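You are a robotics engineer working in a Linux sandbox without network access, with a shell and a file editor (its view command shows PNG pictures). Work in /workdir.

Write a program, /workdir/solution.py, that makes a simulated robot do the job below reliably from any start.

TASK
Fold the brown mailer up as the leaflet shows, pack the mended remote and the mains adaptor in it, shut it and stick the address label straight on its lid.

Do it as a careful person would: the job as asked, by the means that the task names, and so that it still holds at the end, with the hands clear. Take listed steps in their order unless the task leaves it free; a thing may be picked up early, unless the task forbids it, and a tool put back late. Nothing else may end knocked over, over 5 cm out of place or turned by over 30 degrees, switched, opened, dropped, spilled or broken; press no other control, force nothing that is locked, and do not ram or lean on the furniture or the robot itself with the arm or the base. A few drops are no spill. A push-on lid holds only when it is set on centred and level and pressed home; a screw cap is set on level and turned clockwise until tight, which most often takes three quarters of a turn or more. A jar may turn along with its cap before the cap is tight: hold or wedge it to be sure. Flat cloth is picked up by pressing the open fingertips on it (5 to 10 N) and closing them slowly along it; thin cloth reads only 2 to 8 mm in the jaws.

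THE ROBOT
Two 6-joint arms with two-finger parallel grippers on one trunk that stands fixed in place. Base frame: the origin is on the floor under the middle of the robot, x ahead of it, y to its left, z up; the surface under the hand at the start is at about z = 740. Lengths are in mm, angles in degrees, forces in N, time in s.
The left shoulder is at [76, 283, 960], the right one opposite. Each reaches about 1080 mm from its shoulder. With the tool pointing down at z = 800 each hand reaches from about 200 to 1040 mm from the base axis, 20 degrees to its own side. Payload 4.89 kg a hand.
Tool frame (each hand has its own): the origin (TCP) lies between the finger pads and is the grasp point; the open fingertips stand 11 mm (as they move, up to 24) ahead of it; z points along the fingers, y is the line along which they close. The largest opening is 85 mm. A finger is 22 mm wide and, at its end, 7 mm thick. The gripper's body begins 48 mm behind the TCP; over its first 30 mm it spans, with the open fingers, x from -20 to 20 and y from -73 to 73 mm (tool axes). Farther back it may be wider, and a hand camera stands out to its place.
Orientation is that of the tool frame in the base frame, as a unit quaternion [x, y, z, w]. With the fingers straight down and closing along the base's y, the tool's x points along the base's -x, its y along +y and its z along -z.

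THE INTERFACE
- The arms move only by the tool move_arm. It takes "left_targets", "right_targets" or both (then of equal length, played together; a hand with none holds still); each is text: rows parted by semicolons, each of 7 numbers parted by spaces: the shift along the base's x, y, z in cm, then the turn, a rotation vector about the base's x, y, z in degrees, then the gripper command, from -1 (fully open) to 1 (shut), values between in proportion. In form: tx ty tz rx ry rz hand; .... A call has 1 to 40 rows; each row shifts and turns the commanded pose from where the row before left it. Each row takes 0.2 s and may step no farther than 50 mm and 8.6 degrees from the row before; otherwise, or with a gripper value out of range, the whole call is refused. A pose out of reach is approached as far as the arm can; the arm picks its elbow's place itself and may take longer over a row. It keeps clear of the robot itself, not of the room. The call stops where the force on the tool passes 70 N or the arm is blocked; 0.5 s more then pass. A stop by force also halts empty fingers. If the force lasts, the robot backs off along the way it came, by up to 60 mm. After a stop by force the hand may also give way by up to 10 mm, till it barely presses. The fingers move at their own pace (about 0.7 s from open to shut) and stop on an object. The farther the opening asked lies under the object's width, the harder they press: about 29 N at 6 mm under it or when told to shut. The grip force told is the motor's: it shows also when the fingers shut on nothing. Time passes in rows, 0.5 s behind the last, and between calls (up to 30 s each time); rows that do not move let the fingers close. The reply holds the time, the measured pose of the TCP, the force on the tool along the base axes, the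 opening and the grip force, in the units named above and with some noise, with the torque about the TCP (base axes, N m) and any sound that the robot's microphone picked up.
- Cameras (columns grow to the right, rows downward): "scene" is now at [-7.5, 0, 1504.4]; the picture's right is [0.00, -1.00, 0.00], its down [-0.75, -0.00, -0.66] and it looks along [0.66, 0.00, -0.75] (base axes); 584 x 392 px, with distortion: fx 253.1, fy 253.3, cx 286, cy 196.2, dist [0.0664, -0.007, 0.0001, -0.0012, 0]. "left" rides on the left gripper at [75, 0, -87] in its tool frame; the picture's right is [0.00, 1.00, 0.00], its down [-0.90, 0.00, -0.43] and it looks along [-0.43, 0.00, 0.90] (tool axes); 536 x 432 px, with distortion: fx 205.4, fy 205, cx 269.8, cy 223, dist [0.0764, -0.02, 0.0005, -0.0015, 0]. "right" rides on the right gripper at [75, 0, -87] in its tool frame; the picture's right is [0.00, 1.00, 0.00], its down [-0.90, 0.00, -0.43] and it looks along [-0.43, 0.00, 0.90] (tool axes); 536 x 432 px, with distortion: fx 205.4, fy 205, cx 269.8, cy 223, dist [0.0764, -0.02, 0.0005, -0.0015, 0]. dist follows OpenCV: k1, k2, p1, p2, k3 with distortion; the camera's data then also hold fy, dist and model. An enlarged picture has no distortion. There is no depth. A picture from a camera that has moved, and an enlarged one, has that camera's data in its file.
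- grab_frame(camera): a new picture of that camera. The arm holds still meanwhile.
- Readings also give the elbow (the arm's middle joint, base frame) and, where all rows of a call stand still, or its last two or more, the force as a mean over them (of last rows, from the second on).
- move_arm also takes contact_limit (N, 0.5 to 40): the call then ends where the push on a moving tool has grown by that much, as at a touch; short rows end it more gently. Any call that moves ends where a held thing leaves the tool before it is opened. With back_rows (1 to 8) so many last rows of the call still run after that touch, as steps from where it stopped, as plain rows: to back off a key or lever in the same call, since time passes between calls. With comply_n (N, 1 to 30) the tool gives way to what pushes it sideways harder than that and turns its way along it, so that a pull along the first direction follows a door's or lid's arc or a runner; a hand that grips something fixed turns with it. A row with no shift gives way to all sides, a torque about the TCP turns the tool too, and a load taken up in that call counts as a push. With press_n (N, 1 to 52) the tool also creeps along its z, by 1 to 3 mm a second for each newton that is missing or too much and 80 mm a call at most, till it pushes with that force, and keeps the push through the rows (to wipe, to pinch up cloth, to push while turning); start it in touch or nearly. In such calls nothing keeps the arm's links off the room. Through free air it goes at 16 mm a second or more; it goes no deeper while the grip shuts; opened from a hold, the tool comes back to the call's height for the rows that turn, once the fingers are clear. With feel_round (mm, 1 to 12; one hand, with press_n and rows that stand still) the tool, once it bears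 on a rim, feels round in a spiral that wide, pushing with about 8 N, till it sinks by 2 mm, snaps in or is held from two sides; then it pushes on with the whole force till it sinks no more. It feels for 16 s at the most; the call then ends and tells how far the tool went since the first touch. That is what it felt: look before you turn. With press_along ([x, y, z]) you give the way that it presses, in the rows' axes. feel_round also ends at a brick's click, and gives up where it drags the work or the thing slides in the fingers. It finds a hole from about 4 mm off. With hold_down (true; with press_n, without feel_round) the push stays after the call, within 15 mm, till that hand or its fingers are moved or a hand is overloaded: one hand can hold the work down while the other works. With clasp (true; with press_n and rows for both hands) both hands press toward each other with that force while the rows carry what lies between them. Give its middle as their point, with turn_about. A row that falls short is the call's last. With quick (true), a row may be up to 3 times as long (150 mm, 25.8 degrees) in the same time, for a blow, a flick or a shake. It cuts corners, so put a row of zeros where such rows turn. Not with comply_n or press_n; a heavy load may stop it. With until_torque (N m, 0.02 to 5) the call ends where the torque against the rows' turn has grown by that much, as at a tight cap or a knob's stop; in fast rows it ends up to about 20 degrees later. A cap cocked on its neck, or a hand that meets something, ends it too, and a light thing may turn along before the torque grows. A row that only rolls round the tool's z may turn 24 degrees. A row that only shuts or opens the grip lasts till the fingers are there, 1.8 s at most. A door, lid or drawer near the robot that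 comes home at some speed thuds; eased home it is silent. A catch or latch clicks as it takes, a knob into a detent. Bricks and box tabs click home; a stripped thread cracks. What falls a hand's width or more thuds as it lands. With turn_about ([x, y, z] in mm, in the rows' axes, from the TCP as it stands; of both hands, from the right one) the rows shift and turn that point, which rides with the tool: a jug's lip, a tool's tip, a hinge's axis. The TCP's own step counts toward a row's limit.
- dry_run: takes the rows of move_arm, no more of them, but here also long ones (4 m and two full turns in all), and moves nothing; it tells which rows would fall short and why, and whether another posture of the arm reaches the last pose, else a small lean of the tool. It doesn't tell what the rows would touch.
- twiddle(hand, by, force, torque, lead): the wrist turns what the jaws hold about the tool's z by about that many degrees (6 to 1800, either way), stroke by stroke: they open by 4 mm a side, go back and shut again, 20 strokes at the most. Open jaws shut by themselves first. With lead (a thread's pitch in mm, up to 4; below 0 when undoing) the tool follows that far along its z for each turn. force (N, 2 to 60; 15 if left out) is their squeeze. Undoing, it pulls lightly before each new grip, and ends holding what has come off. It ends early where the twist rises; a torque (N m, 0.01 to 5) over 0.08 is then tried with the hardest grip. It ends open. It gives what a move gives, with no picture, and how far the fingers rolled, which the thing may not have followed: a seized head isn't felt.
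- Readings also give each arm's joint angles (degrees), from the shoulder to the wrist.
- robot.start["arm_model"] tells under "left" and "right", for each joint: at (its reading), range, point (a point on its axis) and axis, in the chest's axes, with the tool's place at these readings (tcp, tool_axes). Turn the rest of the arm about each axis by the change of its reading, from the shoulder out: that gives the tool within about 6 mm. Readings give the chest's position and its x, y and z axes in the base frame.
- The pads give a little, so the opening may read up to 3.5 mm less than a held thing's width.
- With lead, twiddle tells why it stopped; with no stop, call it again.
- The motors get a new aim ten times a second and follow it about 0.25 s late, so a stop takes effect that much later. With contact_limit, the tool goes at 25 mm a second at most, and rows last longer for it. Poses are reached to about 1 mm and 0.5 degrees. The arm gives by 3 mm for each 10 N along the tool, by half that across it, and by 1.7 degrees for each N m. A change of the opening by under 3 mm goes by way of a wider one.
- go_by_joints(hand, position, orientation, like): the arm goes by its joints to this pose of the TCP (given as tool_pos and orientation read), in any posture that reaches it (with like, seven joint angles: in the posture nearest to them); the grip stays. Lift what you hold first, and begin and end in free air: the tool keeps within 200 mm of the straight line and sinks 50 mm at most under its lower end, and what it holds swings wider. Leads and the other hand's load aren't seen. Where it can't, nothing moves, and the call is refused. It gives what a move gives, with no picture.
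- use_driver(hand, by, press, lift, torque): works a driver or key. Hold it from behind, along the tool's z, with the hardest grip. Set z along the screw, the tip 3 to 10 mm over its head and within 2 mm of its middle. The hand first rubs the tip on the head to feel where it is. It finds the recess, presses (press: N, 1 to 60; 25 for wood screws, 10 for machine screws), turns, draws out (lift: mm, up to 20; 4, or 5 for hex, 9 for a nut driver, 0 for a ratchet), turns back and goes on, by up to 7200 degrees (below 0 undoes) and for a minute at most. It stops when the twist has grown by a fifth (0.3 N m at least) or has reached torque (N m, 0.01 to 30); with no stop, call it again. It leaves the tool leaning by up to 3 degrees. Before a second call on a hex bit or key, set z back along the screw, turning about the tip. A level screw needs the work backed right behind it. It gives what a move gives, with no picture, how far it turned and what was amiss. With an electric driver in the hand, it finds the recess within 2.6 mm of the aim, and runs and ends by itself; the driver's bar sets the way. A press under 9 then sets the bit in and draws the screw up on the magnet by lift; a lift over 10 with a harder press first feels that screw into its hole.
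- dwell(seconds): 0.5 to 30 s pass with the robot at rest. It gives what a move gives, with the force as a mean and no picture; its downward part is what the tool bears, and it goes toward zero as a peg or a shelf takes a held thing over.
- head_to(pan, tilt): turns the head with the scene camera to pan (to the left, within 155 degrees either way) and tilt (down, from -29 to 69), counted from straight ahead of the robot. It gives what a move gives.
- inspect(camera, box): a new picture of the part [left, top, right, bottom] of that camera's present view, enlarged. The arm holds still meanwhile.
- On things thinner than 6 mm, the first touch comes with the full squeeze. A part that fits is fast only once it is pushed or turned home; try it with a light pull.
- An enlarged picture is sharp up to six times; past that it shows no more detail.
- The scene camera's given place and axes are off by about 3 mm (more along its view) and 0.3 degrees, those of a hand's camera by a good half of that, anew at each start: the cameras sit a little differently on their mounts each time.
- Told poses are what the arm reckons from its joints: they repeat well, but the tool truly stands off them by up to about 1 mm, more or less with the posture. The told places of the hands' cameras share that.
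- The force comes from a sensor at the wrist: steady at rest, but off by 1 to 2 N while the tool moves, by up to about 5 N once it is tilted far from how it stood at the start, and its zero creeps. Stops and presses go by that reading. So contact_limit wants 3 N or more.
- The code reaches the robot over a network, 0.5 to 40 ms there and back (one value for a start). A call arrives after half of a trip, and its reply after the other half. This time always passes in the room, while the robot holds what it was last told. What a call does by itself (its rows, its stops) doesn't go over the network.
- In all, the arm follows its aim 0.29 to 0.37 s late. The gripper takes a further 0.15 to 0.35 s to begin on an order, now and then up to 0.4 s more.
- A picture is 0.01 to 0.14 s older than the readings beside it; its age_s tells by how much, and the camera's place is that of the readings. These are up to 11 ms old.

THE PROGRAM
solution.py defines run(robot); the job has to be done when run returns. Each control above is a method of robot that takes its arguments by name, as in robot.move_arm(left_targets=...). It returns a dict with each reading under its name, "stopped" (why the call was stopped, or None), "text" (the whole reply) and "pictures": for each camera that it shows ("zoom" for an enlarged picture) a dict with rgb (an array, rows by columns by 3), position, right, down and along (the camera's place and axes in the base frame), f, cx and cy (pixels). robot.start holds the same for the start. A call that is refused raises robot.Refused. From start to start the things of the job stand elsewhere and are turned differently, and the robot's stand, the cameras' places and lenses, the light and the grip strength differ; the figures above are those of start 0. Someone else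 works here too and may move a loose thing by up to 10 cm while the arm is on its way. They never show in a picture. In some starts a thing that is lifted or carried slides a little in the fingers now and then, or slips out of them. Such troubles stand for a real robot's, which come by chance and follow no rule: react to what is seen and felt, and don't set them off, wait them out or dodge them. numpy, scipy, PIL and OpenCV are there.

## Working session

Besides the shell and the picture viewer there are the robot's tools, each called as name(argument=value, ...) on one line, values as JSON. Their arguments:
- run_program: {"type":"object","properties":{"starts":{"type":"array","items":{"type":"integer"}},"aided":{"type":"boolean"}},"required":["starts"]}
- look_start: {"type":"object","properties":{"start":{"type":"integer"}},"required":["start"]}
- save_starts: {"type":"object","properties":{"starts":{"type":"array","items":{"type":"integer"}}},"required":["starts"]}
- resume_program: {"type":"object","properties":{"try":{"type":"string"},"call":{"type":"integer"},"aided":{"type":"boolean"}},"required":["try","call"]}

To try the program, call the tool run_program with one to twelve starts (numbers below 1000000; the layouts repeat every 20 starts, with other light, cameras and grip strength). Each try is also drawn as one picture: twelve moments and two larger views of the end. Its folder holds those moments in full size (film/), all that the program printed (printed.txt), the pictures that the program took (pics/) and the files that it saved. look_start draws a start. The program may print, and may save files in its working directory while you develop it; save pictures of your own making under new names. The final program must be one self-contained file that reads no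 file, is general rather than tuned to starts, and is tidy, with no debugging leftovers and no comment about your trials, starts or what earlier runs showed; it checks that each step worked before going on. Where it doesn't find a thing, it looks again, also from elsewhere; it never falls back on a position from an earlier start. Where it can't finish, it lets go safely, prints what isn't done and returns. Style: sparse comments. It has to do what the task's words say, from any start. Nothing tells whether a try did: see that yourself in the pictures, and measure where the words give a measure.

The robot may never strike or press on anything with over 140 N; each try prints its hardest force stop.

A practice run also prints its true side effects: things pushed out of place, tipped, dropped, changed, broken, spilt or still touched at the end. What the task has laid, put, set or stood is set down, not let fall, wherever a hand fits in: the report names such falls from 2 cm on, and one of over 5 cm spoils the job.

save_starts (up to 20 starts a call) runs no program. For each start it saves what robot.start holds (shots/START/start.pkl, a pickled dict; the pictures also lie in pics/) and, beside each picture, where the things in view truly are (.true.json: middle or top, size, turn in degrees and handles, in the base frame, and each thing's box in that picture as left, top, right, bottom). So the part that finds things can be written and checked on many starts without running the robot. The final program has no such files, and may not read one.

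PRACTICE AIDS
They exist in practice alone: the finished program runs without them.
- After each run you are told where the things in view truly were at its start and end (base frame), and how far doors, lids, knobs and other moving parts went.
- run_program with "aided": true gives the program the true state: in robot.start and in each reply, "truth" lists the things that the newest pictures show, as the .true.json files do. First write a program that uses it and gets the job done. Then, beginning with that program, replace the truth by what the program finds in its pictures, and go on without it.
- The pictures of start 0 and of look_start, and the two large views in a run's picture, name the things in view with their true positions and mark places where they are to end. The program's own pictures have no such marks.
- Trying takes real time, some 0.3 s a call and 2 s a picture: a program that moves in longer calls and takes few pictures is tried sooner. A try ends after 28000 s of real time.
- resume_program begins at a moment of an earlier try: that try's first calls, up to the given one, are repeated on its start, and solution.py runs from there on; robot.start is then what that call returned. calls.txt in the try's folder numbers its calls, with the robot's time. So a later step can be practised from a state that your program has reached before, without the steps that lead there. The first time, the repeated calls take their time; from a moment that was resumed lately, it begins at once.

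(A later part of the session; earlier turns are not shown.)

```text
truly, at the end (base frame, mm): address label middle [431.0, -230.0, 806.0], turned -151.0 degrees; brown mailer left wall top middle [531.0, -169.0, 807.0], turned to 88.3 degrees (shut 90.0, open 0.0); brown mailer lid middle [446.0, -218.0, 804.0], turned to 91.2 degrees (shut 90.0, open 0.0); brown mailer left front ear middle [513.0, -139.0, 774.0], turned to 89.5 degrees (shut 90.0, open 0.0); brown mailer front wall middle [416.0, -164.0, 774.0], turned to 86.0 degrees (shut 90.0, open 0.0); brown mailer tuck flap middle [418.0, -168.0, 773.0], turned to 88.3 degrees (shut 90.0, open 0.0); brown mailer left inner wall middle [527.0, -171.0, 775.0], turned to 91.1 degrees (shut 90.0, open 0.0); brown mailer left outer wall middle [534.0, -167.0, 774.0], turned to 89.6 degrees (shut 90.0, open 0.0); brown mailer right wall top middle [361.0, -266.0, 807.0], turned to 85.2 degrees (shut 90.0, open 0.0); brown mailer back wall middle [475.0, -268.0, 774.0], turned to 91.1 degrees (shut 90.0, open 0.0); brown mailer right lid wing middle [369.0, -262.0, 780.0], turned to 90.2 degrees (shut 90.0, open 0.0); brown mailer right inner wall middle [364.0, -264.0, 775.0], turned to 94.2 degrees (shut 90.0, open 0.0); brown mailer right outer wall middle [358.0, -267.0, 774.0], turned to 89.6 degrees (shut 90.0, open 0.0); brown mailer right front ear middle [344.0, -235.0, 774.0], turned to 89.5 degrees (shut 90.0, open 0.0)
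truly, parts that move: brown mailer right front ear turns from 90 (shut) to 0 (open) degrees: -0 at the start, -14.9 to 149.9 on the way, 89.5 at the end; brown mailer front wall turns from 90 (shut) to 0 (open) degrees: 0 at the start, 0 to 142 on the way, 86 at the end; brown mailer right outer wall turns from 90 (shut) to 0 (open) degrees: -0 at the start, -0 to 90.3 on the way, 89.6 at the end; brown mailer right wall top turns from 90 (shut) to 0 (open) degrees: 0 at the start, -0.2 to 91.1 on the way, 85.2 at the end; brown mailer right inner wall turns from 90 (shut) to 0 (open) degrees: 0 at the start, -0.4 to 110.7 on the way, 94.2 at the end; brown mailer right back ear turns from 90 (shut) to 0 (open) degrees: 0 at the start, -66.4 to 150.4 on the way, 89.5 at the end; brown mailer left lid wing turns from 90 (shut) to 0 (open) degrees: 0 at the start, 0 to 159.9 on the way, 93.5 at the end; brown mailer back wall turns from 90 (shut) to 0 (open) degrees: -0 at the start, -0.1 to 157.4 on the way, 91.1 at the end

start 235: the program ran to its end; ended at 1189 s after 644 calls; force stops 0; side effects: none; picture: runs/086_start235/film.png
truly, at the start (base frame, mm): brown mailer middle [643.0, -144.0, 741.0], turned -46.0 degrees; mended remote middle [427.0, 112.0, 748.0], turned -20.0 degrees; brown mailer inside top [646.0, -141.0, 743.0], turned -46.0 degrees; mains adaptor middle [676.0, 231.0, 751.0], turned -2.0 degrees; address label middle [879.0, -406.0, 815.0], turned -14.0 degrees; brown mailer right front ear middle [664.0, -295.0, 741.0], turned to -0.0 degrees (shut 90.0, open 0.0); brown mailer front wall middle [578.0, -207.0, 741.0], turned to 0.0 degrees (shut 90.0, open 0.0); brown mailer right outer wall middle [736.0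, -240.0, 741.0], turned to -0.0 degrees (shut 90.0, open 0.0); brown mailer right wall top middle [761.0, -266.0, 741.0], turned to 0.0 degrees (shut 90.0, open 0.0); brown mailer right inner wall middle [785.0, -291.0, 741.0], turned to 0.0 degrees (shut 90.0, open 0.0); brown mailer left inner wall middle [501.0, 3.0, 741.0], turned to 0.0 degrees (shut 90.0, open 0.0); brown mailer left back ear middle [622.0, 8.0, 741.0], turned to 0.0 degrees (shut 90.0, open 0.0); brown mailer left wall top middle [526.0, -22.0, 741.0], turned to 0.0 degrees (shut 90.0, open 0.0); brown mailer left lid wing middle [695.0, 64.0, 741.0], turned to 0.0 degrees (shut 90.0, open 0.0); brown mailer left outer wall middle [551.0, -48.0, 741.0], turned to -0.0 degrees (shut 90.0, open 0.0); brown mailer right back ear middle [794.0, -170.0, 741.0], turned to 0.0 degrees (shut 90.0, open 0.0)
truly, at the end (base frame, mm): brown mailer middle [554.0, -21.0, 741.0], turned -66.0 degrees; address label middle [566.0, -34.0, 806.0], turned -66.0 degrees; brown mailer left wall top middle [514.0, 68.0, 807.0], turned to 85.7 degrees (shut 90.0, open 0.0); brown mailer right wall top middle [593.0, -111.0, 807.0], turned to 86.1 degrees (shut 90.0, open 0.0); brown mailer left lid wing middle [523.0, 61.0, 780.0], turned to 94.0 degrees (shut 90.0, open 0.0); brown mailer lid middle [558.0, -19.0, 804.0], turned to 94.7 degrees (shut 90.0, open 0.0); brown mailer left inner wall middle [516.0, 65.0, 775.0], turned to 93.7 degrees (shut 90.0, open 0.0); brown mailer left outer wall middle [513.0, 71.0, 774.0], turned to 89.6 degrees (shut 90.0, open 0.0); brown mailer left front ear middle [482.0, 54.0, 775.0], turned to 89.5 degrees (shut 90.0, open 0.0); brown mailer right lid wing middle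 [594.0, -101.0, 780.0], turned to 90.1 degrees (shut 90.0, open 0.0); brown mailer right inner wall middle [592.0, -107.0, 775.0], turned to 93.2 degrees (shut 90.0, open 0.0); brown mailer right outer wall middle [595.0, -114.0, 774.0], turned to 89.6 degrees (shut 90.0, open 0.0); brown mailer back wall middle [609.0, 3.0, 774.0], turned to 87.6 degrees (shut 90.0, open 0.0); brown mailer right front ear middle [560.0, -125.0, 775.0], turned to 89.5 degrees (shut 90.0, open 0.0); brown mailer tuck flap middle [504.0, -43.0, 773.0], turned to 84.4 degrees (shut 90.0, open 0.0); brown mailer front wall middle [497.0, -46.0, 774.0], turned to 84.4 degrees (shut 90.0, open 0.0)
truly, parts that move: brown mailer right front ear turns from 90 (shut) to 0 (open) degrees: -0 at the start, -20.3 to 150.1 on the way, 89.5 at the end; brown mailer front wall turns from 90 (shut) to 0 (open) degrees: 0 at the start, 0 to 143.8 on the way, 84.4 at the end; brown mailer right outer wall turns from 90 (shut) to 0 (open) degrees: -0 at the start, -0 to 89.9 on the way, 89.6 at the end; brown mailer right wall top turns from 90 (shut) to 0 (open) degrees: 0 at the start, -0.6 to 91.1 on the way, 86.1 at the end; brown mailer right inner wall turns from 90 (shut) to 0 (open) degrees: 0 at the start, -0.1 to 109.9 on the way, 93.2 at the end; brown mailer left inner wall turns from 90 (shut) to 0 (open) degrees: 0 at the start, -0.1 to 106.7 on the way, 93.7 at the end; brown mailer left back ear turns from 90 (shut) to 0 (open) degrees: 0 at the start, -61.9 to 149.9 on the way, 89.5 at the end; brown mailer left wall top turns from 90 (shut) to 0 (open) degrees: 0 at the start, -0.3 to 90.1 on the way, 85.7 at the end

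start 237: the program ran to its end; ended at 1263 s after 674 calls; force stops 1, the hardest at 70 N; side effects: none; picture: runs/086_start237/film.png
truly, at the start (base frame, mm): brown mailer middle [711.0, 115.0, 741.0], turned -145.0 degrees; mended remote middle [551.0, 262.0, 748.0], turned -23.0 degrees; brown mailer inside top [714.0, 112.0, 743.0], turned -145.0 degrees; mains adaptor middle [691.0, 379.0, 751.0], turned -149.0 degrees; address label middle [840.0, -256.0, 815.0], turned -64.0 degrees; brown mailer right back ear middle [662.0, -30.0, 741.0], turned to 0.0 degrees (shut 90.0, open 0.0); brown mailer right inner wall middle [544.0, -3.0, 741.0], turned to 0.0 degrees (shut 90.0, open 0.0); brown mailer right wall top middle [573.0, 17.0, 741.0], turned to 0.0 degrees (shut 90.0, open 0.0); brown mailer right outer wall middle [602.0, 38.0, 741.0], turned to -0.0 degrees (shut 90.0, open 0.0); brown mailer right lid wing middle [724.0, -99.0, 741.0], turned to 0.0 degrees (shut 90.0, open 0.0); brown mailer front wall middle [659.0, 190.0, 741.0], turned to 0.0 degrees (shut 90.0, open 0.0); brown mailer left front ear middle [760.0, 260.0, 741.0], turned to -0.0 degrees (shut 90.0, open 0.0); brown mailer right front ear middle [558.0, 117.0, 741.0], turned to -0.0 degrees (shut 90.0, open 0.0); brown mailer back wall middle [764.0, 40.0, 741.0], turned to -0.0 degrees (shut 90.0, open 0.0); brown mailer lid middle [816.0, -33.0, 741.0], turned to -0.0 degrees (shut 90.0, open 0.0); brown mailer tuck flap middle [866.0, -103.0, 741.0], turned to -0.0 degrees (shut 90.0, open 0.0)
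truly, at the end (base frame, mm): address label middle [547.0, 111.0, 806.0], turned -106.0 degrees; brown mailer left wall top middle [573.0, 224.0, 807.0], turned to 87.1 degrees (shut 90.0, open 0.0); brown mailer lid middle [547.0, 130.0, 804.0], turned to 91.2 degrees (shut 90.0, open 0.0); brown mailer left front ear middle [539.0, 234.0, 775.0], turned to 89.5 degrees (shut 90.0, open 0.0); brown mailer front wall middle [488.0, 147.0, 774.0], turned to 85.7 degrees (shut 90.0, open 0.0); brown mailer tuck flap middle [493.0, 146.0, 773.0], turned to 88.3 degrees (shut 90.0, open 0.0); brown mailer right wall top middle [521.0, 36.0, 807.0], turned to 82.6 degrees (shut 90.0, open 0.0); brown mailer left inner wall middle [572.0, 221.0, 775.0], turned to 92.2 degrees (shut 90.0, open 0.0); brown mailer left outer wall middle [574.0, 228.0, 774.0], turned to 89.6 degrees (shut 90.0, open 0.0); brown mailer back wall middle [603.0, 115.0, 774.0], turned to 91.1 degrees (shut 90.0, open 0.0); brown mailer right lid wing middle [524.0, 44.0, 780.0], turned to 89.4 degrees (shut 90.0, open 0.0); brown mailer right inner wall middle [522.0, 40.0, 775.0], turned to 96.7 degrees (shut 90.0, open 0.0); brown mailer right outer wall middle [520.0, 33.0, 774.0], turned to 89.6 degrees (shut 90.0, open 0.0); brown mailer right front ear middle [487.0, 46.0, 775.0], turned to 89.5 degrees (shut 90.0, open 0.0); label feeder middle [873.0, -240.0, 777.0], turned -64.0 degrees
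truly, parts that move: brown mailer right back ear turns from 90 (shut) to 0 (open) degrees: 0 at the start, -45.4 to 150 on the way, 89.5 at the end; brown mailer right inner wall turns from 90 (shut) to 0 (open) degrees: 0 at the start, 0 to 126.5 on the way, 96.7 at the end; brown mailer right wall top turns from 90 (shut) to 0 (open) degrees: 0 at the start, -0.3 to 84 on the way, 82.6 at the end; brown mailer right outer wall turns from 90 (shut) to 0 (open) degrees: -0 at the start, -0 to 90.5 on the way, 89.6 at the end; brown mailer right lid wing turns from 90 (shut) to 0 (open) degrees: 0 at the start, 0 to 160.7 on the way, 89.4 at the end; brown mailer front wall turns from 90 (shut) to 0 (open) degrees: 0 at the start, 0 to 144.3 on the way, 85.7 at the end; brown mailer left front ear turns from 90 (shut) to 0 (open) degrees: -0 at the start, -21.9 to 150.2 on the way, 89.5 at the end; brown mailer right front ear turns from 90 (shut) to 0 (open) degrees: -0 at the start, -21.9 to 150.2 on the way, 89.5 at the end

start 238: the program ran to its end; ended at 1246 s after 670 calls; force stops 1, the hardest at 70 N; side effects: none; picture: runs/086_start238/film.png
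truly, at the start (base frame, mm): brown mailer middle [618.0, 110.0, 741.0], turned -149.0 degrees; mended remote middle [401.0, 235.0, 748.0], turned -52.0 degrees; brown mailer inside top [620.0, 107.0, 743.0], turned -149.0 degrees; mains adaptor middle [593.0, 347.0, 751.0], turned -45.0 degrees; address label middle [817.0, -290.0, 815.0], turned -76.0 degrees; brown mailer right back ear middle [558.0, -30.0, 741.0], turned to 0.0 degrees (shut 90.0, open 0.0); brown mailer right lid wing middle [613.0, -104.0, 741.0], turned to 0.0 degrees (shut 90.0, open 0.0); brown mailer right outer wall middle [503.0, 42.0, 741.0], turned to -0.0 degrees (shut 90.0, open 0.0); brown mailer right wall top middle [472.0, 24.0, 741.0], turned to -0.0 degrees (shut 90.0, open 0.0); brown mailer right inner wall middle [442.0, 6.0, 741.0], turned to -0.0 degrees (shut 90.0, open 0.0); brown mailer back wall middle [665.0, 32.0, 741.0], turned to -0.0 degrees (shut 90.0, open 0.0); brown mailer lid middle [711.0, -45.0, 741.0], turned to -0.0 degrees (shut 90.0, open 0.0); brown mailer front wall middle [571.0, 189.0, 741.0], turned to 0.0 degrees (shut 90.0, open 0.0); brown mailer tuck flap middle [755.0, -120.0, 741.0], turned to -0.0 degrees (shut 90.0, open 0.0); brown mailer right front ear middle [465.0, 125.0, 741.0], turned to -0.0 degrees (shut 90.0, open 0.0); brown mailer left front ear middle [678.0, 251.0, 741.0], turned to -0.0 degrees (shut 90.0, open 0.0)
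truly, at the end (base frame, mm): address label middle [584.0, 13.0, 806.0], turned -106.0 degrees; brown mailer left wall top middle [609.0, 126.0, 807.0], turned to 88.1 degrees (shut 90.0, open 0.0); brown mailer lid middle [584.0, 32.0, 804.0], turned to 91.2 degrees (shut 90.0, open 0.0); brown mailer left front ear middle [576.0, 136.0, 775.0], turned to 89.5 degrees (shut 90.0, open 0.0); brown mailer front wall middle [524.0, 48.0, 774.0], turned to 85.8 degrees (shut 90.0, open 0.0); brown mailer tuck flap middle [529.0, 47.0, 773.0], turned to 88.4 degrees (shut 90.0, open 0.0); brown mailer right wall top middle [558.0, -62.0, 807.0], turned to 83.0 degrees (shut 90.0, open 0.0); brown mailer left inner wall middle [608.0, 123.0, 775.0], turned to 91.2 degrees (shut 90.0, open 0.0); brown mailer left outer wall middle [610.0, 130.0, 774.0], turned to 89.6 degrees (shut 90.0, open 0.0); brown mailer back wall middle [640.0, 17.0, 774.0], turned to 91.1 degrees (shut 90.0, open 0.0); brown mailer right lid wing middle [560.0, -55.0, 780.0], turned to 89.5 degrees (shut 90.0, open 0.0); brown mailer right inner wall middle [559.0, -58.0, 775.0], turned to 96.3 degrees (shut 90.0, open 0.0); brown mailer right outer wall middle [557.0, -65.0, 774.0], turned to 89.6 degrees (shut 90.0, open 0.0); brown mailer right front ear middle [524.0, -53.0, 775.0], turned to 89.5 degrees (shut 90.0, open 0.0); label feeder middle [853.0, -282.0, 777.0], turned -76.0 degrees
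truly, parts that move: brown mailer right back ear turns from 90 (shut) to 0 (open) degrees: 0 at the start, -46 to 149.2 on the way, 89.5 at the end; brown mailer right lid wing turns from 90 (shut) to 0 (open) degrees: 0 at the start, 0 to 159.2 on the way, 89.5 at the end; brown mailer right outer wall turns from 90 (shut) to 0 (open) degrees: -0 at the start, -0 to 90.4 on the way, 89.6 at the end; brown mailer right wall top turns from 90 (shut) to 0 (open) degrees: -0 at the start, -0.5 to 84.6 on the way, 83 at the end; brown mailer right inner wall turns from 90 (shut) to 0 (open) degrees: -0 at the start, -0.1 to 127.5 on the way, 96.3 at the end; brown mailer back wall turns from 90 (shut) to 0 (open) degrees: -0 at the start, -0.1 to 151.4 on the way, 91.1 at the end; brown mailer lid turns from 90 (shut) to 0 (open) degrees: -0 at the start, -104.9 to 94.8 on the way, 91.2 at the end; brown mailer front wall turns from 90 (shut) to 0 (open) degrees: 0 at the start, 0 to 141.5 on the way, 85.8 at the end

start 241: the program ran to its end; ended at 1399 s after 755 calls; force stops 1, the hardest at 70 N; side effects: none; picture: runs/086_start241/film.png
truly, at the start (base frame, mm): brown mailer middle [626.0, 85.0, 741.0], turned -51.0 degrees; mended remote middle [556.0, 398.0, 748.0], turned -31.0 degrees; brown mailer inside top [629.0, 87.0, 743.0], turned -51.0 degrees; mains adaptor middle [365.0, 296.0, 751.0], turned -59.0 degrees; address label middle [869.0, -36.0, 815.0], turned -62.0 degrees; brown mailer front wall middle [555.0, 27.0, 741.0], turned to 0.0 degrees (shut 90.0, open 0.0); brown mailer right front ear middle [634.0, -68.0, 741.0], turned to -0.0 degrees (shut 90.0, open 0.0); brown mailer right outer wall middle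 [710.0, -19.0, 741.0], turned to -0.0 degrees (shut 90.0, open 0.0); brown mailer left lid wing middle [696.0, 288.0, 741.0], turned to 0.0 degrees (shut 90.0, open 0.0); brown mailer right wall top middle [732.0, -47.0, 741.0], turned to 0.0 degrees (shut 90.0, open 0.0); brown mailer left front ear middle [478.0, 124.0, 741.0], turned to -0.0 degrees (shut 90.0, open 0.0); brown mailer right inner wall middle [755.0, -74.0, 741.0], turned to 0.0 degrees (shut 90.0, open 0.0); brown mailer left back ear middle [618.0, 238.0, 741.0], turned to 0.0 degrees (shut 90.0, open 0.0); brown mailer left outer wall middle [542.0, 189.0, 741.0], turned to -0.0 degrees (shut 90.0, open 0.0); brown mailer back wall middle [697.0, 143.0, 741.0], turned to -0.0 degrees (shut 90.0, open 0.0); brown mailer right back ear middle [774.0, 46.0, 741.0], turned to 0.0 degrees (shut 90.0, open 0.0)
truly, at the end (base frame, mm): address label middle [555.0, 93.0, 806.0], turned -106.0 degrees; brown mailer left wall top middle [582.0, 206.0, 807.0], turned to 87.7 degrees (shut 90.0, open 0.0); brown mailer lid middle [555.0, 112.0, 804.0], turned to 91.2 degrees (shut 90.0, open 0.0); brown mailer left front ear middle [549.0, 215.0, 775.0], turned to 89.5 degrees (shut 90.0, open 0.0); brown mailer front wall middle [496.0, 129.0, 774.0], turned to 85.7 degrees (shut 90.0, open 0.0); brown mailer tuck flap middle [501.0, 127.0, 773.0], turned to 88.3 degrees (shut 90.0, open 0.0); brown mailer left inner wall middle [581.0, 202.0, 775.0], turned to 91.7 degrees (shut 90.0, open 0.0); brown mailer left outer wall middle [583.0, 209.0, 774.0], turned to 89.6 degrees (shut 90.0, open 0.0); brown mailer right wall top middle [528.0, 18.0, 807.0], turned to 83.2 degrees (shut 90.0, open 0.0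); brown mailer back wall middle [611.0, 95.0, 774.0], turned to 91.1 degrees (shut 90.0, open 0.0); brown mailer right lid wing middle [531.0, 25.0, 780.0], turned to 89.5 degrees (shut 90.0, open 0.0); brown mailer right inner wall middle [529.0, 22.0, 775.0], turned to 96.1 degrees (shut 90.0, open 0.0); brown mailer right outer wall middle [527.0, 15.0, 774.0], turned to 89.6 degrees (shut 90.0, open 0.0); brown mailer right front ear middle [494.0, 28.0, 775.0], turned to 89.5 degrees (shut 90.0, open 0.0); label feeder middle [902.0, -19.0, 777.0], turned -62.0 degrees; leaflet middle [1071.0, 63.0, 882.0], turned -46.0 degrees
truly, parts that move: brown mailer front wall turns from 90 (shut) to 0 (open) degrees: 0 at the start, 0 to 144 on the way, 85.7 at the end; brown mailer right front ear turns from 90 (shut) to 0 (open) degrees: -0 at the start, -20.9 to 150.2 on the way, 89.5 at the end; brown mailer right outer wall turns from 90 (shut) to 0 (open) degrees: -0 at the start, -0.1 to 90.7 on the way, 89.6 at the end; brown mailer left lid wing turns from 90 (shut) to 0 (open) degrees: 0 at the start, 0 to 159.3 on the way, 93.2 at the end; brown mailer right wall top turns from 90 (shut) to 0 (open) degrees: 0 at the start, -0.9 to 84.8 on the way, 83.2 at the end; brown mailer left front ear turns from 90 (shut) to 0 (open) degrees: -0 at the start, -20.9 to 150.2 on the way, 89.5 at the end; brown mailer right inner wall turns from 90 (shut) to 0 (open) degrees: 0 at the start, 0 to 120.9 on the way, 96.1 at the end; brown mailer left back ear turns from 90 (shut) to 0 (open) degrees: 0 at the start, -42.2 to 149.9 on the way, 89.5 at the end
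Trying again to crease the right wing: the fingers missed the middle of the adaptor.
Trying again to pack the adaptor: the adaptor slipped out.

start 246: the program ran to its end; ended at 1220 s after 645 calls; force stops 0; side effects: none; picture: runs/086_start246/film.png
truly, at the start (base frame, mm): brown mailer middle [600.0, -42.0, 741.0], turned -60.0 degrees; mended remote middle [404.0, 143.0, 748.0], turned 122.0 degrees; brown mailer inside top [604.0, -40.0, 743.0], turned -60.0 degrees; mains adaptor middle [584.0, 263.0, 751.0], turned 78.0 degrees; address label middle [891.0, -183.0, 815.0], turned -51.0 degrees; brown mailer left lid wing middle [701.0, 147.0, 741.0], turned to 0.0 degrees (shut 90.0, open 0.0); brown mailer left back ear middle [616.0, 110.0, 741.0], turned to 0.0 degrees (shut 90.0, open 0.0); brown mailer left inner wall middle [498.0, 135.0, 741.0], turned to -0.0 degrees (shut 90.0, open 0.0); brown mailer right front ear middle [585.0, -195.0, 741.0], turned to -0.0 degrees (shut 90.0, open 0.0); brown mailer left wall top middle [515.0, 104.0, 741.0], turned to -0.0 degrees (shut 90.0, open 0.0); brown mailer left outer wall middle [533.0, 73.0, 741.0], turned to -0.0 degrees (shut 90.0, open 0.0); brown mailer right inner wall middle [703.0, -219.0, 741.0], turned to 0.0 degrees (shut 90.0, open 0.0); brown mailer right wall top middle [686.0, -189.0, 741.0], turned to 0.0 degrees (shut 90.0, open 0.0); brown mailer right outer wall middle [668.0, -158.0, 741.0], turned to 0.0 degrees (shut 90.0, open 0.0); brown mailer lid middle [757.0, 49.0, 741.0], turned to -0.0 degrees (shut 90.0, open 0.0); brown mailer back wall middle [680.0, 4.0, 741.0], turned to -0.0 degrees (shut 90.0, open 0.0)
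truly, at the end (base frame, mm): brown mailer middle [543.0, 2.0, 741.0], turned -77.0 degrees; address label middle [556.0, -17.0, 806.0], turned -76.0 degrees; brown mailer left wall top middle [521.0, 97.0, 807.0], turned to 86.4 degrees (shut 90.0, open 0.0); brown mailer right wall top middle [566.0, -94.0, 807.0], turned to 85.5 degrees (shut 90.0, open 0.0); brown mailer lid middle [547.0, 3.0, 804.0], turned to 94.5 degrees (shut 90.0, open 0.0); brown mailer left front ear middle [487.0, 88.0, 775.0], turned to 89.5 degrees (shut 90.0, open 0.0); brown mailer left inner wall middle [522.0, 93.0, 775.0], turned to 92.9 degrees (shut 90.0, open 0.0); brown mailer left outer wall middle [520.0, 100.0, 774.0], turned to 89.6 degrees (shut 90.0, open 0.0); brown mailer right lid wing middle [569.0, -85.0, 780.0], turned to 89.1 degrees (shut 90.0, open 0.0); brown mailer right inner wall middle [565.0, -90.0, 775.0], turned to 93.8 degrees (shut 90.0, open 0.0); brown mailer right outer wall middle [567.0, -97.0, 774.0], turned to 89.6 degrees (shut 90.0, open 0.0); brown mailer front wall middle [484.0, -13.0, 774.0], turned to 85.7 degrees (shut 90.0, open 0.0); brown mailer tuck flap middle [490.0, -11.0, 773.0], turned to 84.7 degrees (shut 90.0, open 0.0); brown mailer back wall middle [602.0, 16.0, 774.0], turned to 87.8 degrees (shut 90.0, open 0.0); brown mailer right front ear middle [532.0, -101.0, 775.0], turned to 89.5 degrees (shut 90.0, open 0.0); label feeder middle [920.0, -160.0, 777.0], turned -51.0 degrees
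truly, parts that move: brown mailer left lid wing turns from 90 (shut) to 0 (open) degrees: 0 at the start, 0 to 160.5 on the way, 94.2 at the end; brown mailer left back ear turns from 90 (shut) to 0 (open) degrees: 0 at the start, -60.3 to 150.5 on the way, 89.5 at the end; brown mailer left inner wall turns from 90 (shut) to 0 (open) degrees: -0 at the start, -0 to 110.3 on the way, 92.9 at the end; brown mailer right front ear turns from 90 (shut) to 0 (open) degrees: -0 at the start, -22.4 to 150.2 on the way, 89.5 at the end; brown mailer left wall top turns from 90 (shut) to 0 (open) degrees: -0 at the start, -0.2 to 97.7 on the way, 86.4 at the end; brown mailer left outer wall turns from 90 (shut) to 0 (open) degrees: -0 at the start, -0.1 to 90.4 on the way, 89.6 at the end; brown mailer right inner wall turns from 90 (shut) to 0 (open) degrees: 0 at the start, -0.1 to 110.4 on the way, 93.8 at the end; brown mailer right wall top turns from 90 (shut) to 0 (open) degrees: 0 at the start, 0 to 91 on the way, 85.5 at the end

start 250: the program ran to its end; ended at 1074 s after 573 calls; force stops 0; side effects: none; picture: runs/086_start250/film.png
truly, at the start (base frame, mm): brown mailer middle [554.0, 16.0, 741.0], turned -70.0 degrees; mended remote middle [372.0, 117.0, 748.0], turned 158.0 degrees; brown mailer inside top [558.0, 18.0, 743.0], turned -70.0 degrees; mains adaptor middle [628.0, 246.0, 751.0], turned 155.0 degrees; address label middle [910.0, -223.0, 815.0], turned -34.0 degrees; brown mailer left inner wall middle [483.0, 208.0, 741.0], turned to 0.0 degrees (shut 90.0, open 0.0); brown mailer left wall top middle [495.0, 175.0, 741.0], turned to 0.0 degrees (shut 90.0, open 0.0); brown mailer right inner wall middle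 [624.0, -176.0, 741.0], turned to 0.0 degrees (shut 90.0, open 0.0); brown mailer left outer wall middle [508.0, 142.0, 741.0], turned to -0.0 degrees (shut 90.0, open 0.0); brown mailer left back ear middle [596.0, 164.0, 741.0], turned to 0.0 degrees (shut 90.0, open 0.0); brown mailer right wall top middle [612.0, -143.0, 741.0], turned to 0.0 degrees (shut 90.0, open 0.0); brown mailer right front ear middle [512.0, -131.0, 741.0], turned to -0.0 degrees (shut 90.0, open 0.0); brown mailer right outer wall middle [600.0, -109.0, 741.0], turned to -0.0 degrees (shut 90.0, open 0.0); brown mailer left front ear middle [427.0, 101.0, 741.0], turned to -0.0 degrees (shut 90.0, open 0.0); brown mailer left lid wing middle [686.0, 186.0, 741.0], turned to 0.0 degrees (shut 90.0, open 0.0); brown mailer right back ear middle [681.0, -69.0, 741.0], turned to 0.0 degrees (shut 90.0, open 0.0)
truly, at the end (base frame, mm): brown mailer middle [511.0, -2.0, 741.0], turned -68.0 degrees; address label middle [522.0, -17.0, 806.0], turned -69.0 degrees; brown mailer left wall top middle [474.0, 88.0, 807.0], turned to 84.6 degrees (shut 90.0, open 0.0); brown mailer right wall top middle [548.0, -93.0, 807.0], turned to 85.2 degrees (shut 90.0, open 0.0); brown mailer left lid wing middle [479.0, 79.0, 780.0], turned to 93.7 degrees (shut 90.0, open 0.0); brown mailer lid middle [511.0, -2.0, 804.0], turned to 91.2 degrees (shut 90.0, open 0.0); brown mailer left inner wall middle [476.0, 85.0, 775.0], turned to 94.7 degrees (shut 90.0, open 0.0); brown mailer left outer wall middle [473.0, 91.0, 774.0], turned to 89.6 degrees (shut 90.0, open 0.0); brown mailer left front ear middle [441.0, 75.0, 775.0], turned to 89.5 degrees (shut 90.0, open 0.0); brown mailer right lid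 wing middle [546.0, -85.0, 780.0], turned to 89.1 degrees (shut 90.0, open 0.0); brown mailer right inner wall middle [546.0, -89.0, 775.0], turned to 94.1 degrees (shut 90.0, open 0.0); brown mailer right outer wall middle [549.0, -96.0, 774.0], turned to 89.6 degrees (shut 90.0, open 0.0); brown mailer right front ear middle [515.0, -106.0, 775.0], turned to 89.5 degrees (shut 90.0, open 0.0); brown mailer back wall middle [565.0, 20.0, 774.0], turned to 91.1 degrees (shut 90.0, open 0.0); brown mailer tuck flap middle [459.0, -24.0, 773.0], turned to 88.3 degrees (shut 90.0, open 0.0); brown mailer front wall middle [454.0, -26.0, 774.0], turned to 85.2 degrees (shut 90.0, open 0.0)
truly, parts that move: brown mailer left inner wall turns from 90 (shut) to 0 (open) degrees: 0 at the start, -0.1 to 110.9 on the way, 94.7 at the end; brown mailer left wall top turns from 90 (shut) to 0 (open) degrees: 0 at the start, 0 to 95.4 on the way, 84.6 at the end; brown mailer right inner wall turns from 90 (shut) to 0 (open) degrees: 0 at the start, 0 to 115.6 on the way, 94.1 at the end; brown mailer left outer wall turns from 90 (shut) to 0 (open) degrees: -0 at the start, -0.1 to 90.4 on the way, 89.6 at the end; brown mailer left back ear turns from 90 (shut) to 0 (open) degrees: 0 at the start, -42.6 to 150.4 on the way, 89.5 at the end; brown mailer right wall top turns from 90 (shut) to 0 (open) degrees: 0 at the start, 0 to 86.5 on the way, 85.2 at the end; brown mailer right front ear turns from 90 (shut) to 0 (open) degrees: -0 at the start, -20.2 to 149.7 on the way, 89.5 at the end; brown mailer right outer wall turns from 90 (shut) to 0 (open) degrees: -0 at the start, -0 to 90.4 on the way, 89.6 at the end
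```

```bash
cd /workdir; md5sum solution.py; python3 - <<'E'
import glob,re,math
from PIL import Image,ImageDraw
R=sorted(glob.glob('runs/086_start*'));W,H=300,225
M=Image.new('RGB',(6*W,4*H))
for i,d in enumerate(R):
    F=sorted(glob.glob(d+'/pics/*.png'),key=lambda f:int(f.split('/')[-1].split('_')[0]))
    for j,k in enumerate((-13,-1)):
        im=Image.open(F[k]).convert('RGB').crop((108,30,428,270)).resize((W,H));ImageDraw.Draw(im).text((3,3),d[-3:],fill='yellow');M.paste(im,((i%6)*W,(2*(i//6)+j)*H))
M.save('pics/end086.jpg',quality=88)
E
```

```text
438199e26fc327ce6f75eecca4697dc4  solution.py
```

View /workdir/pics/end086.jpg

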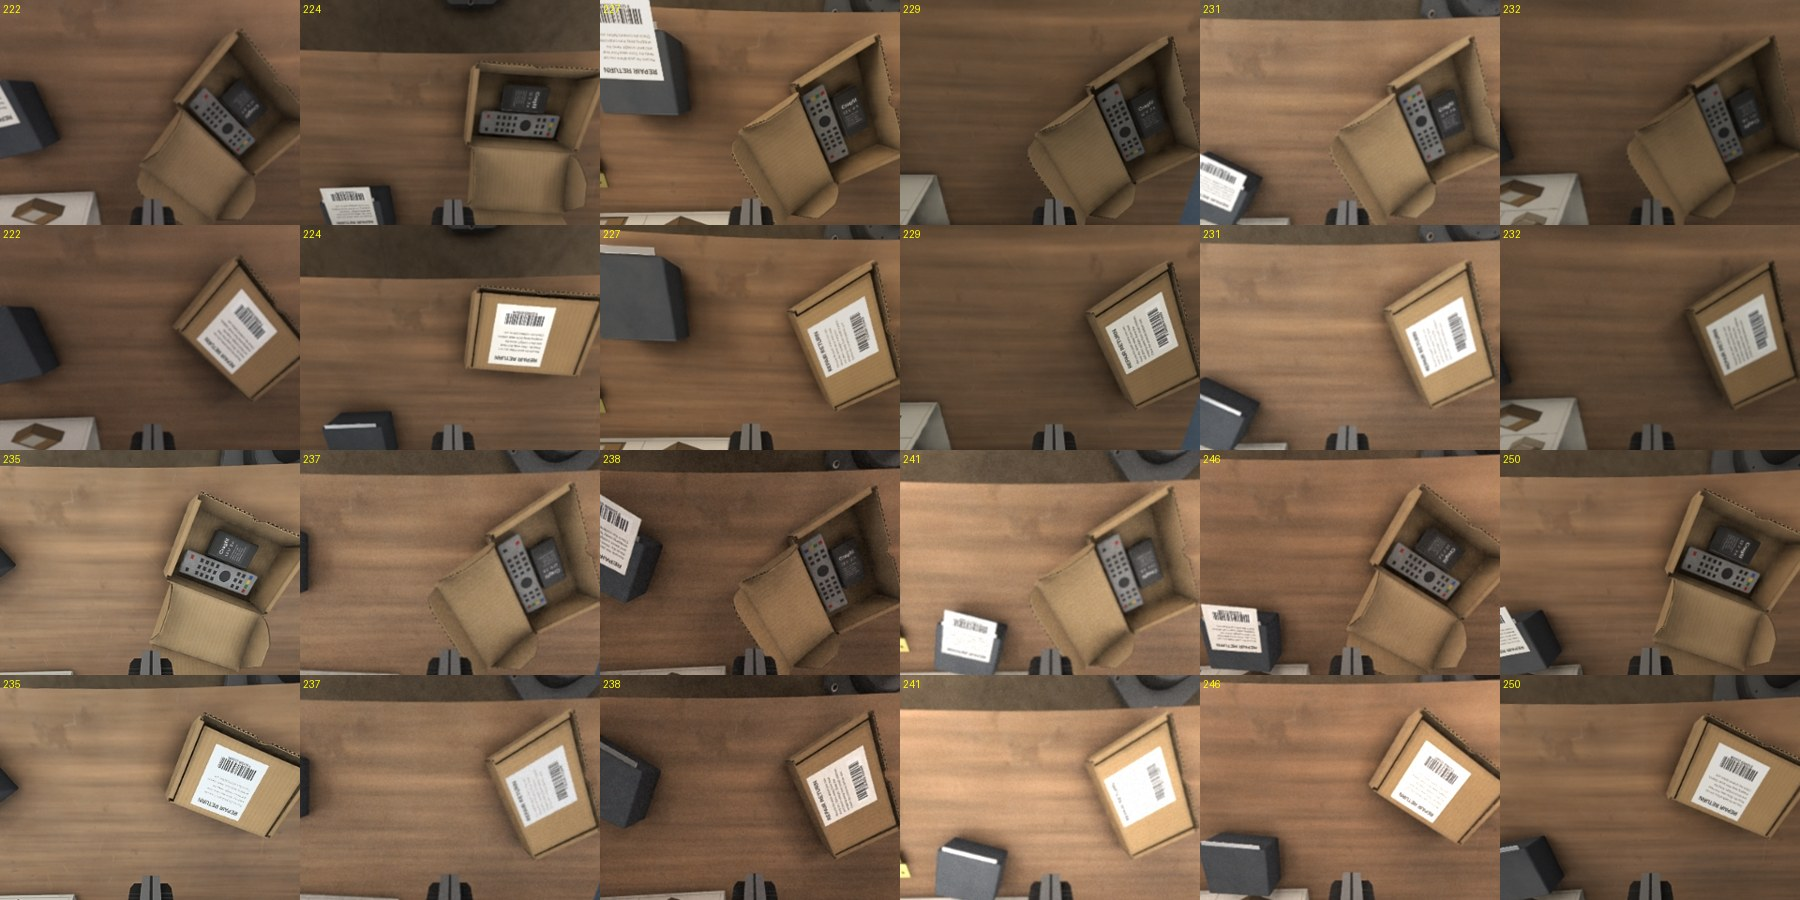

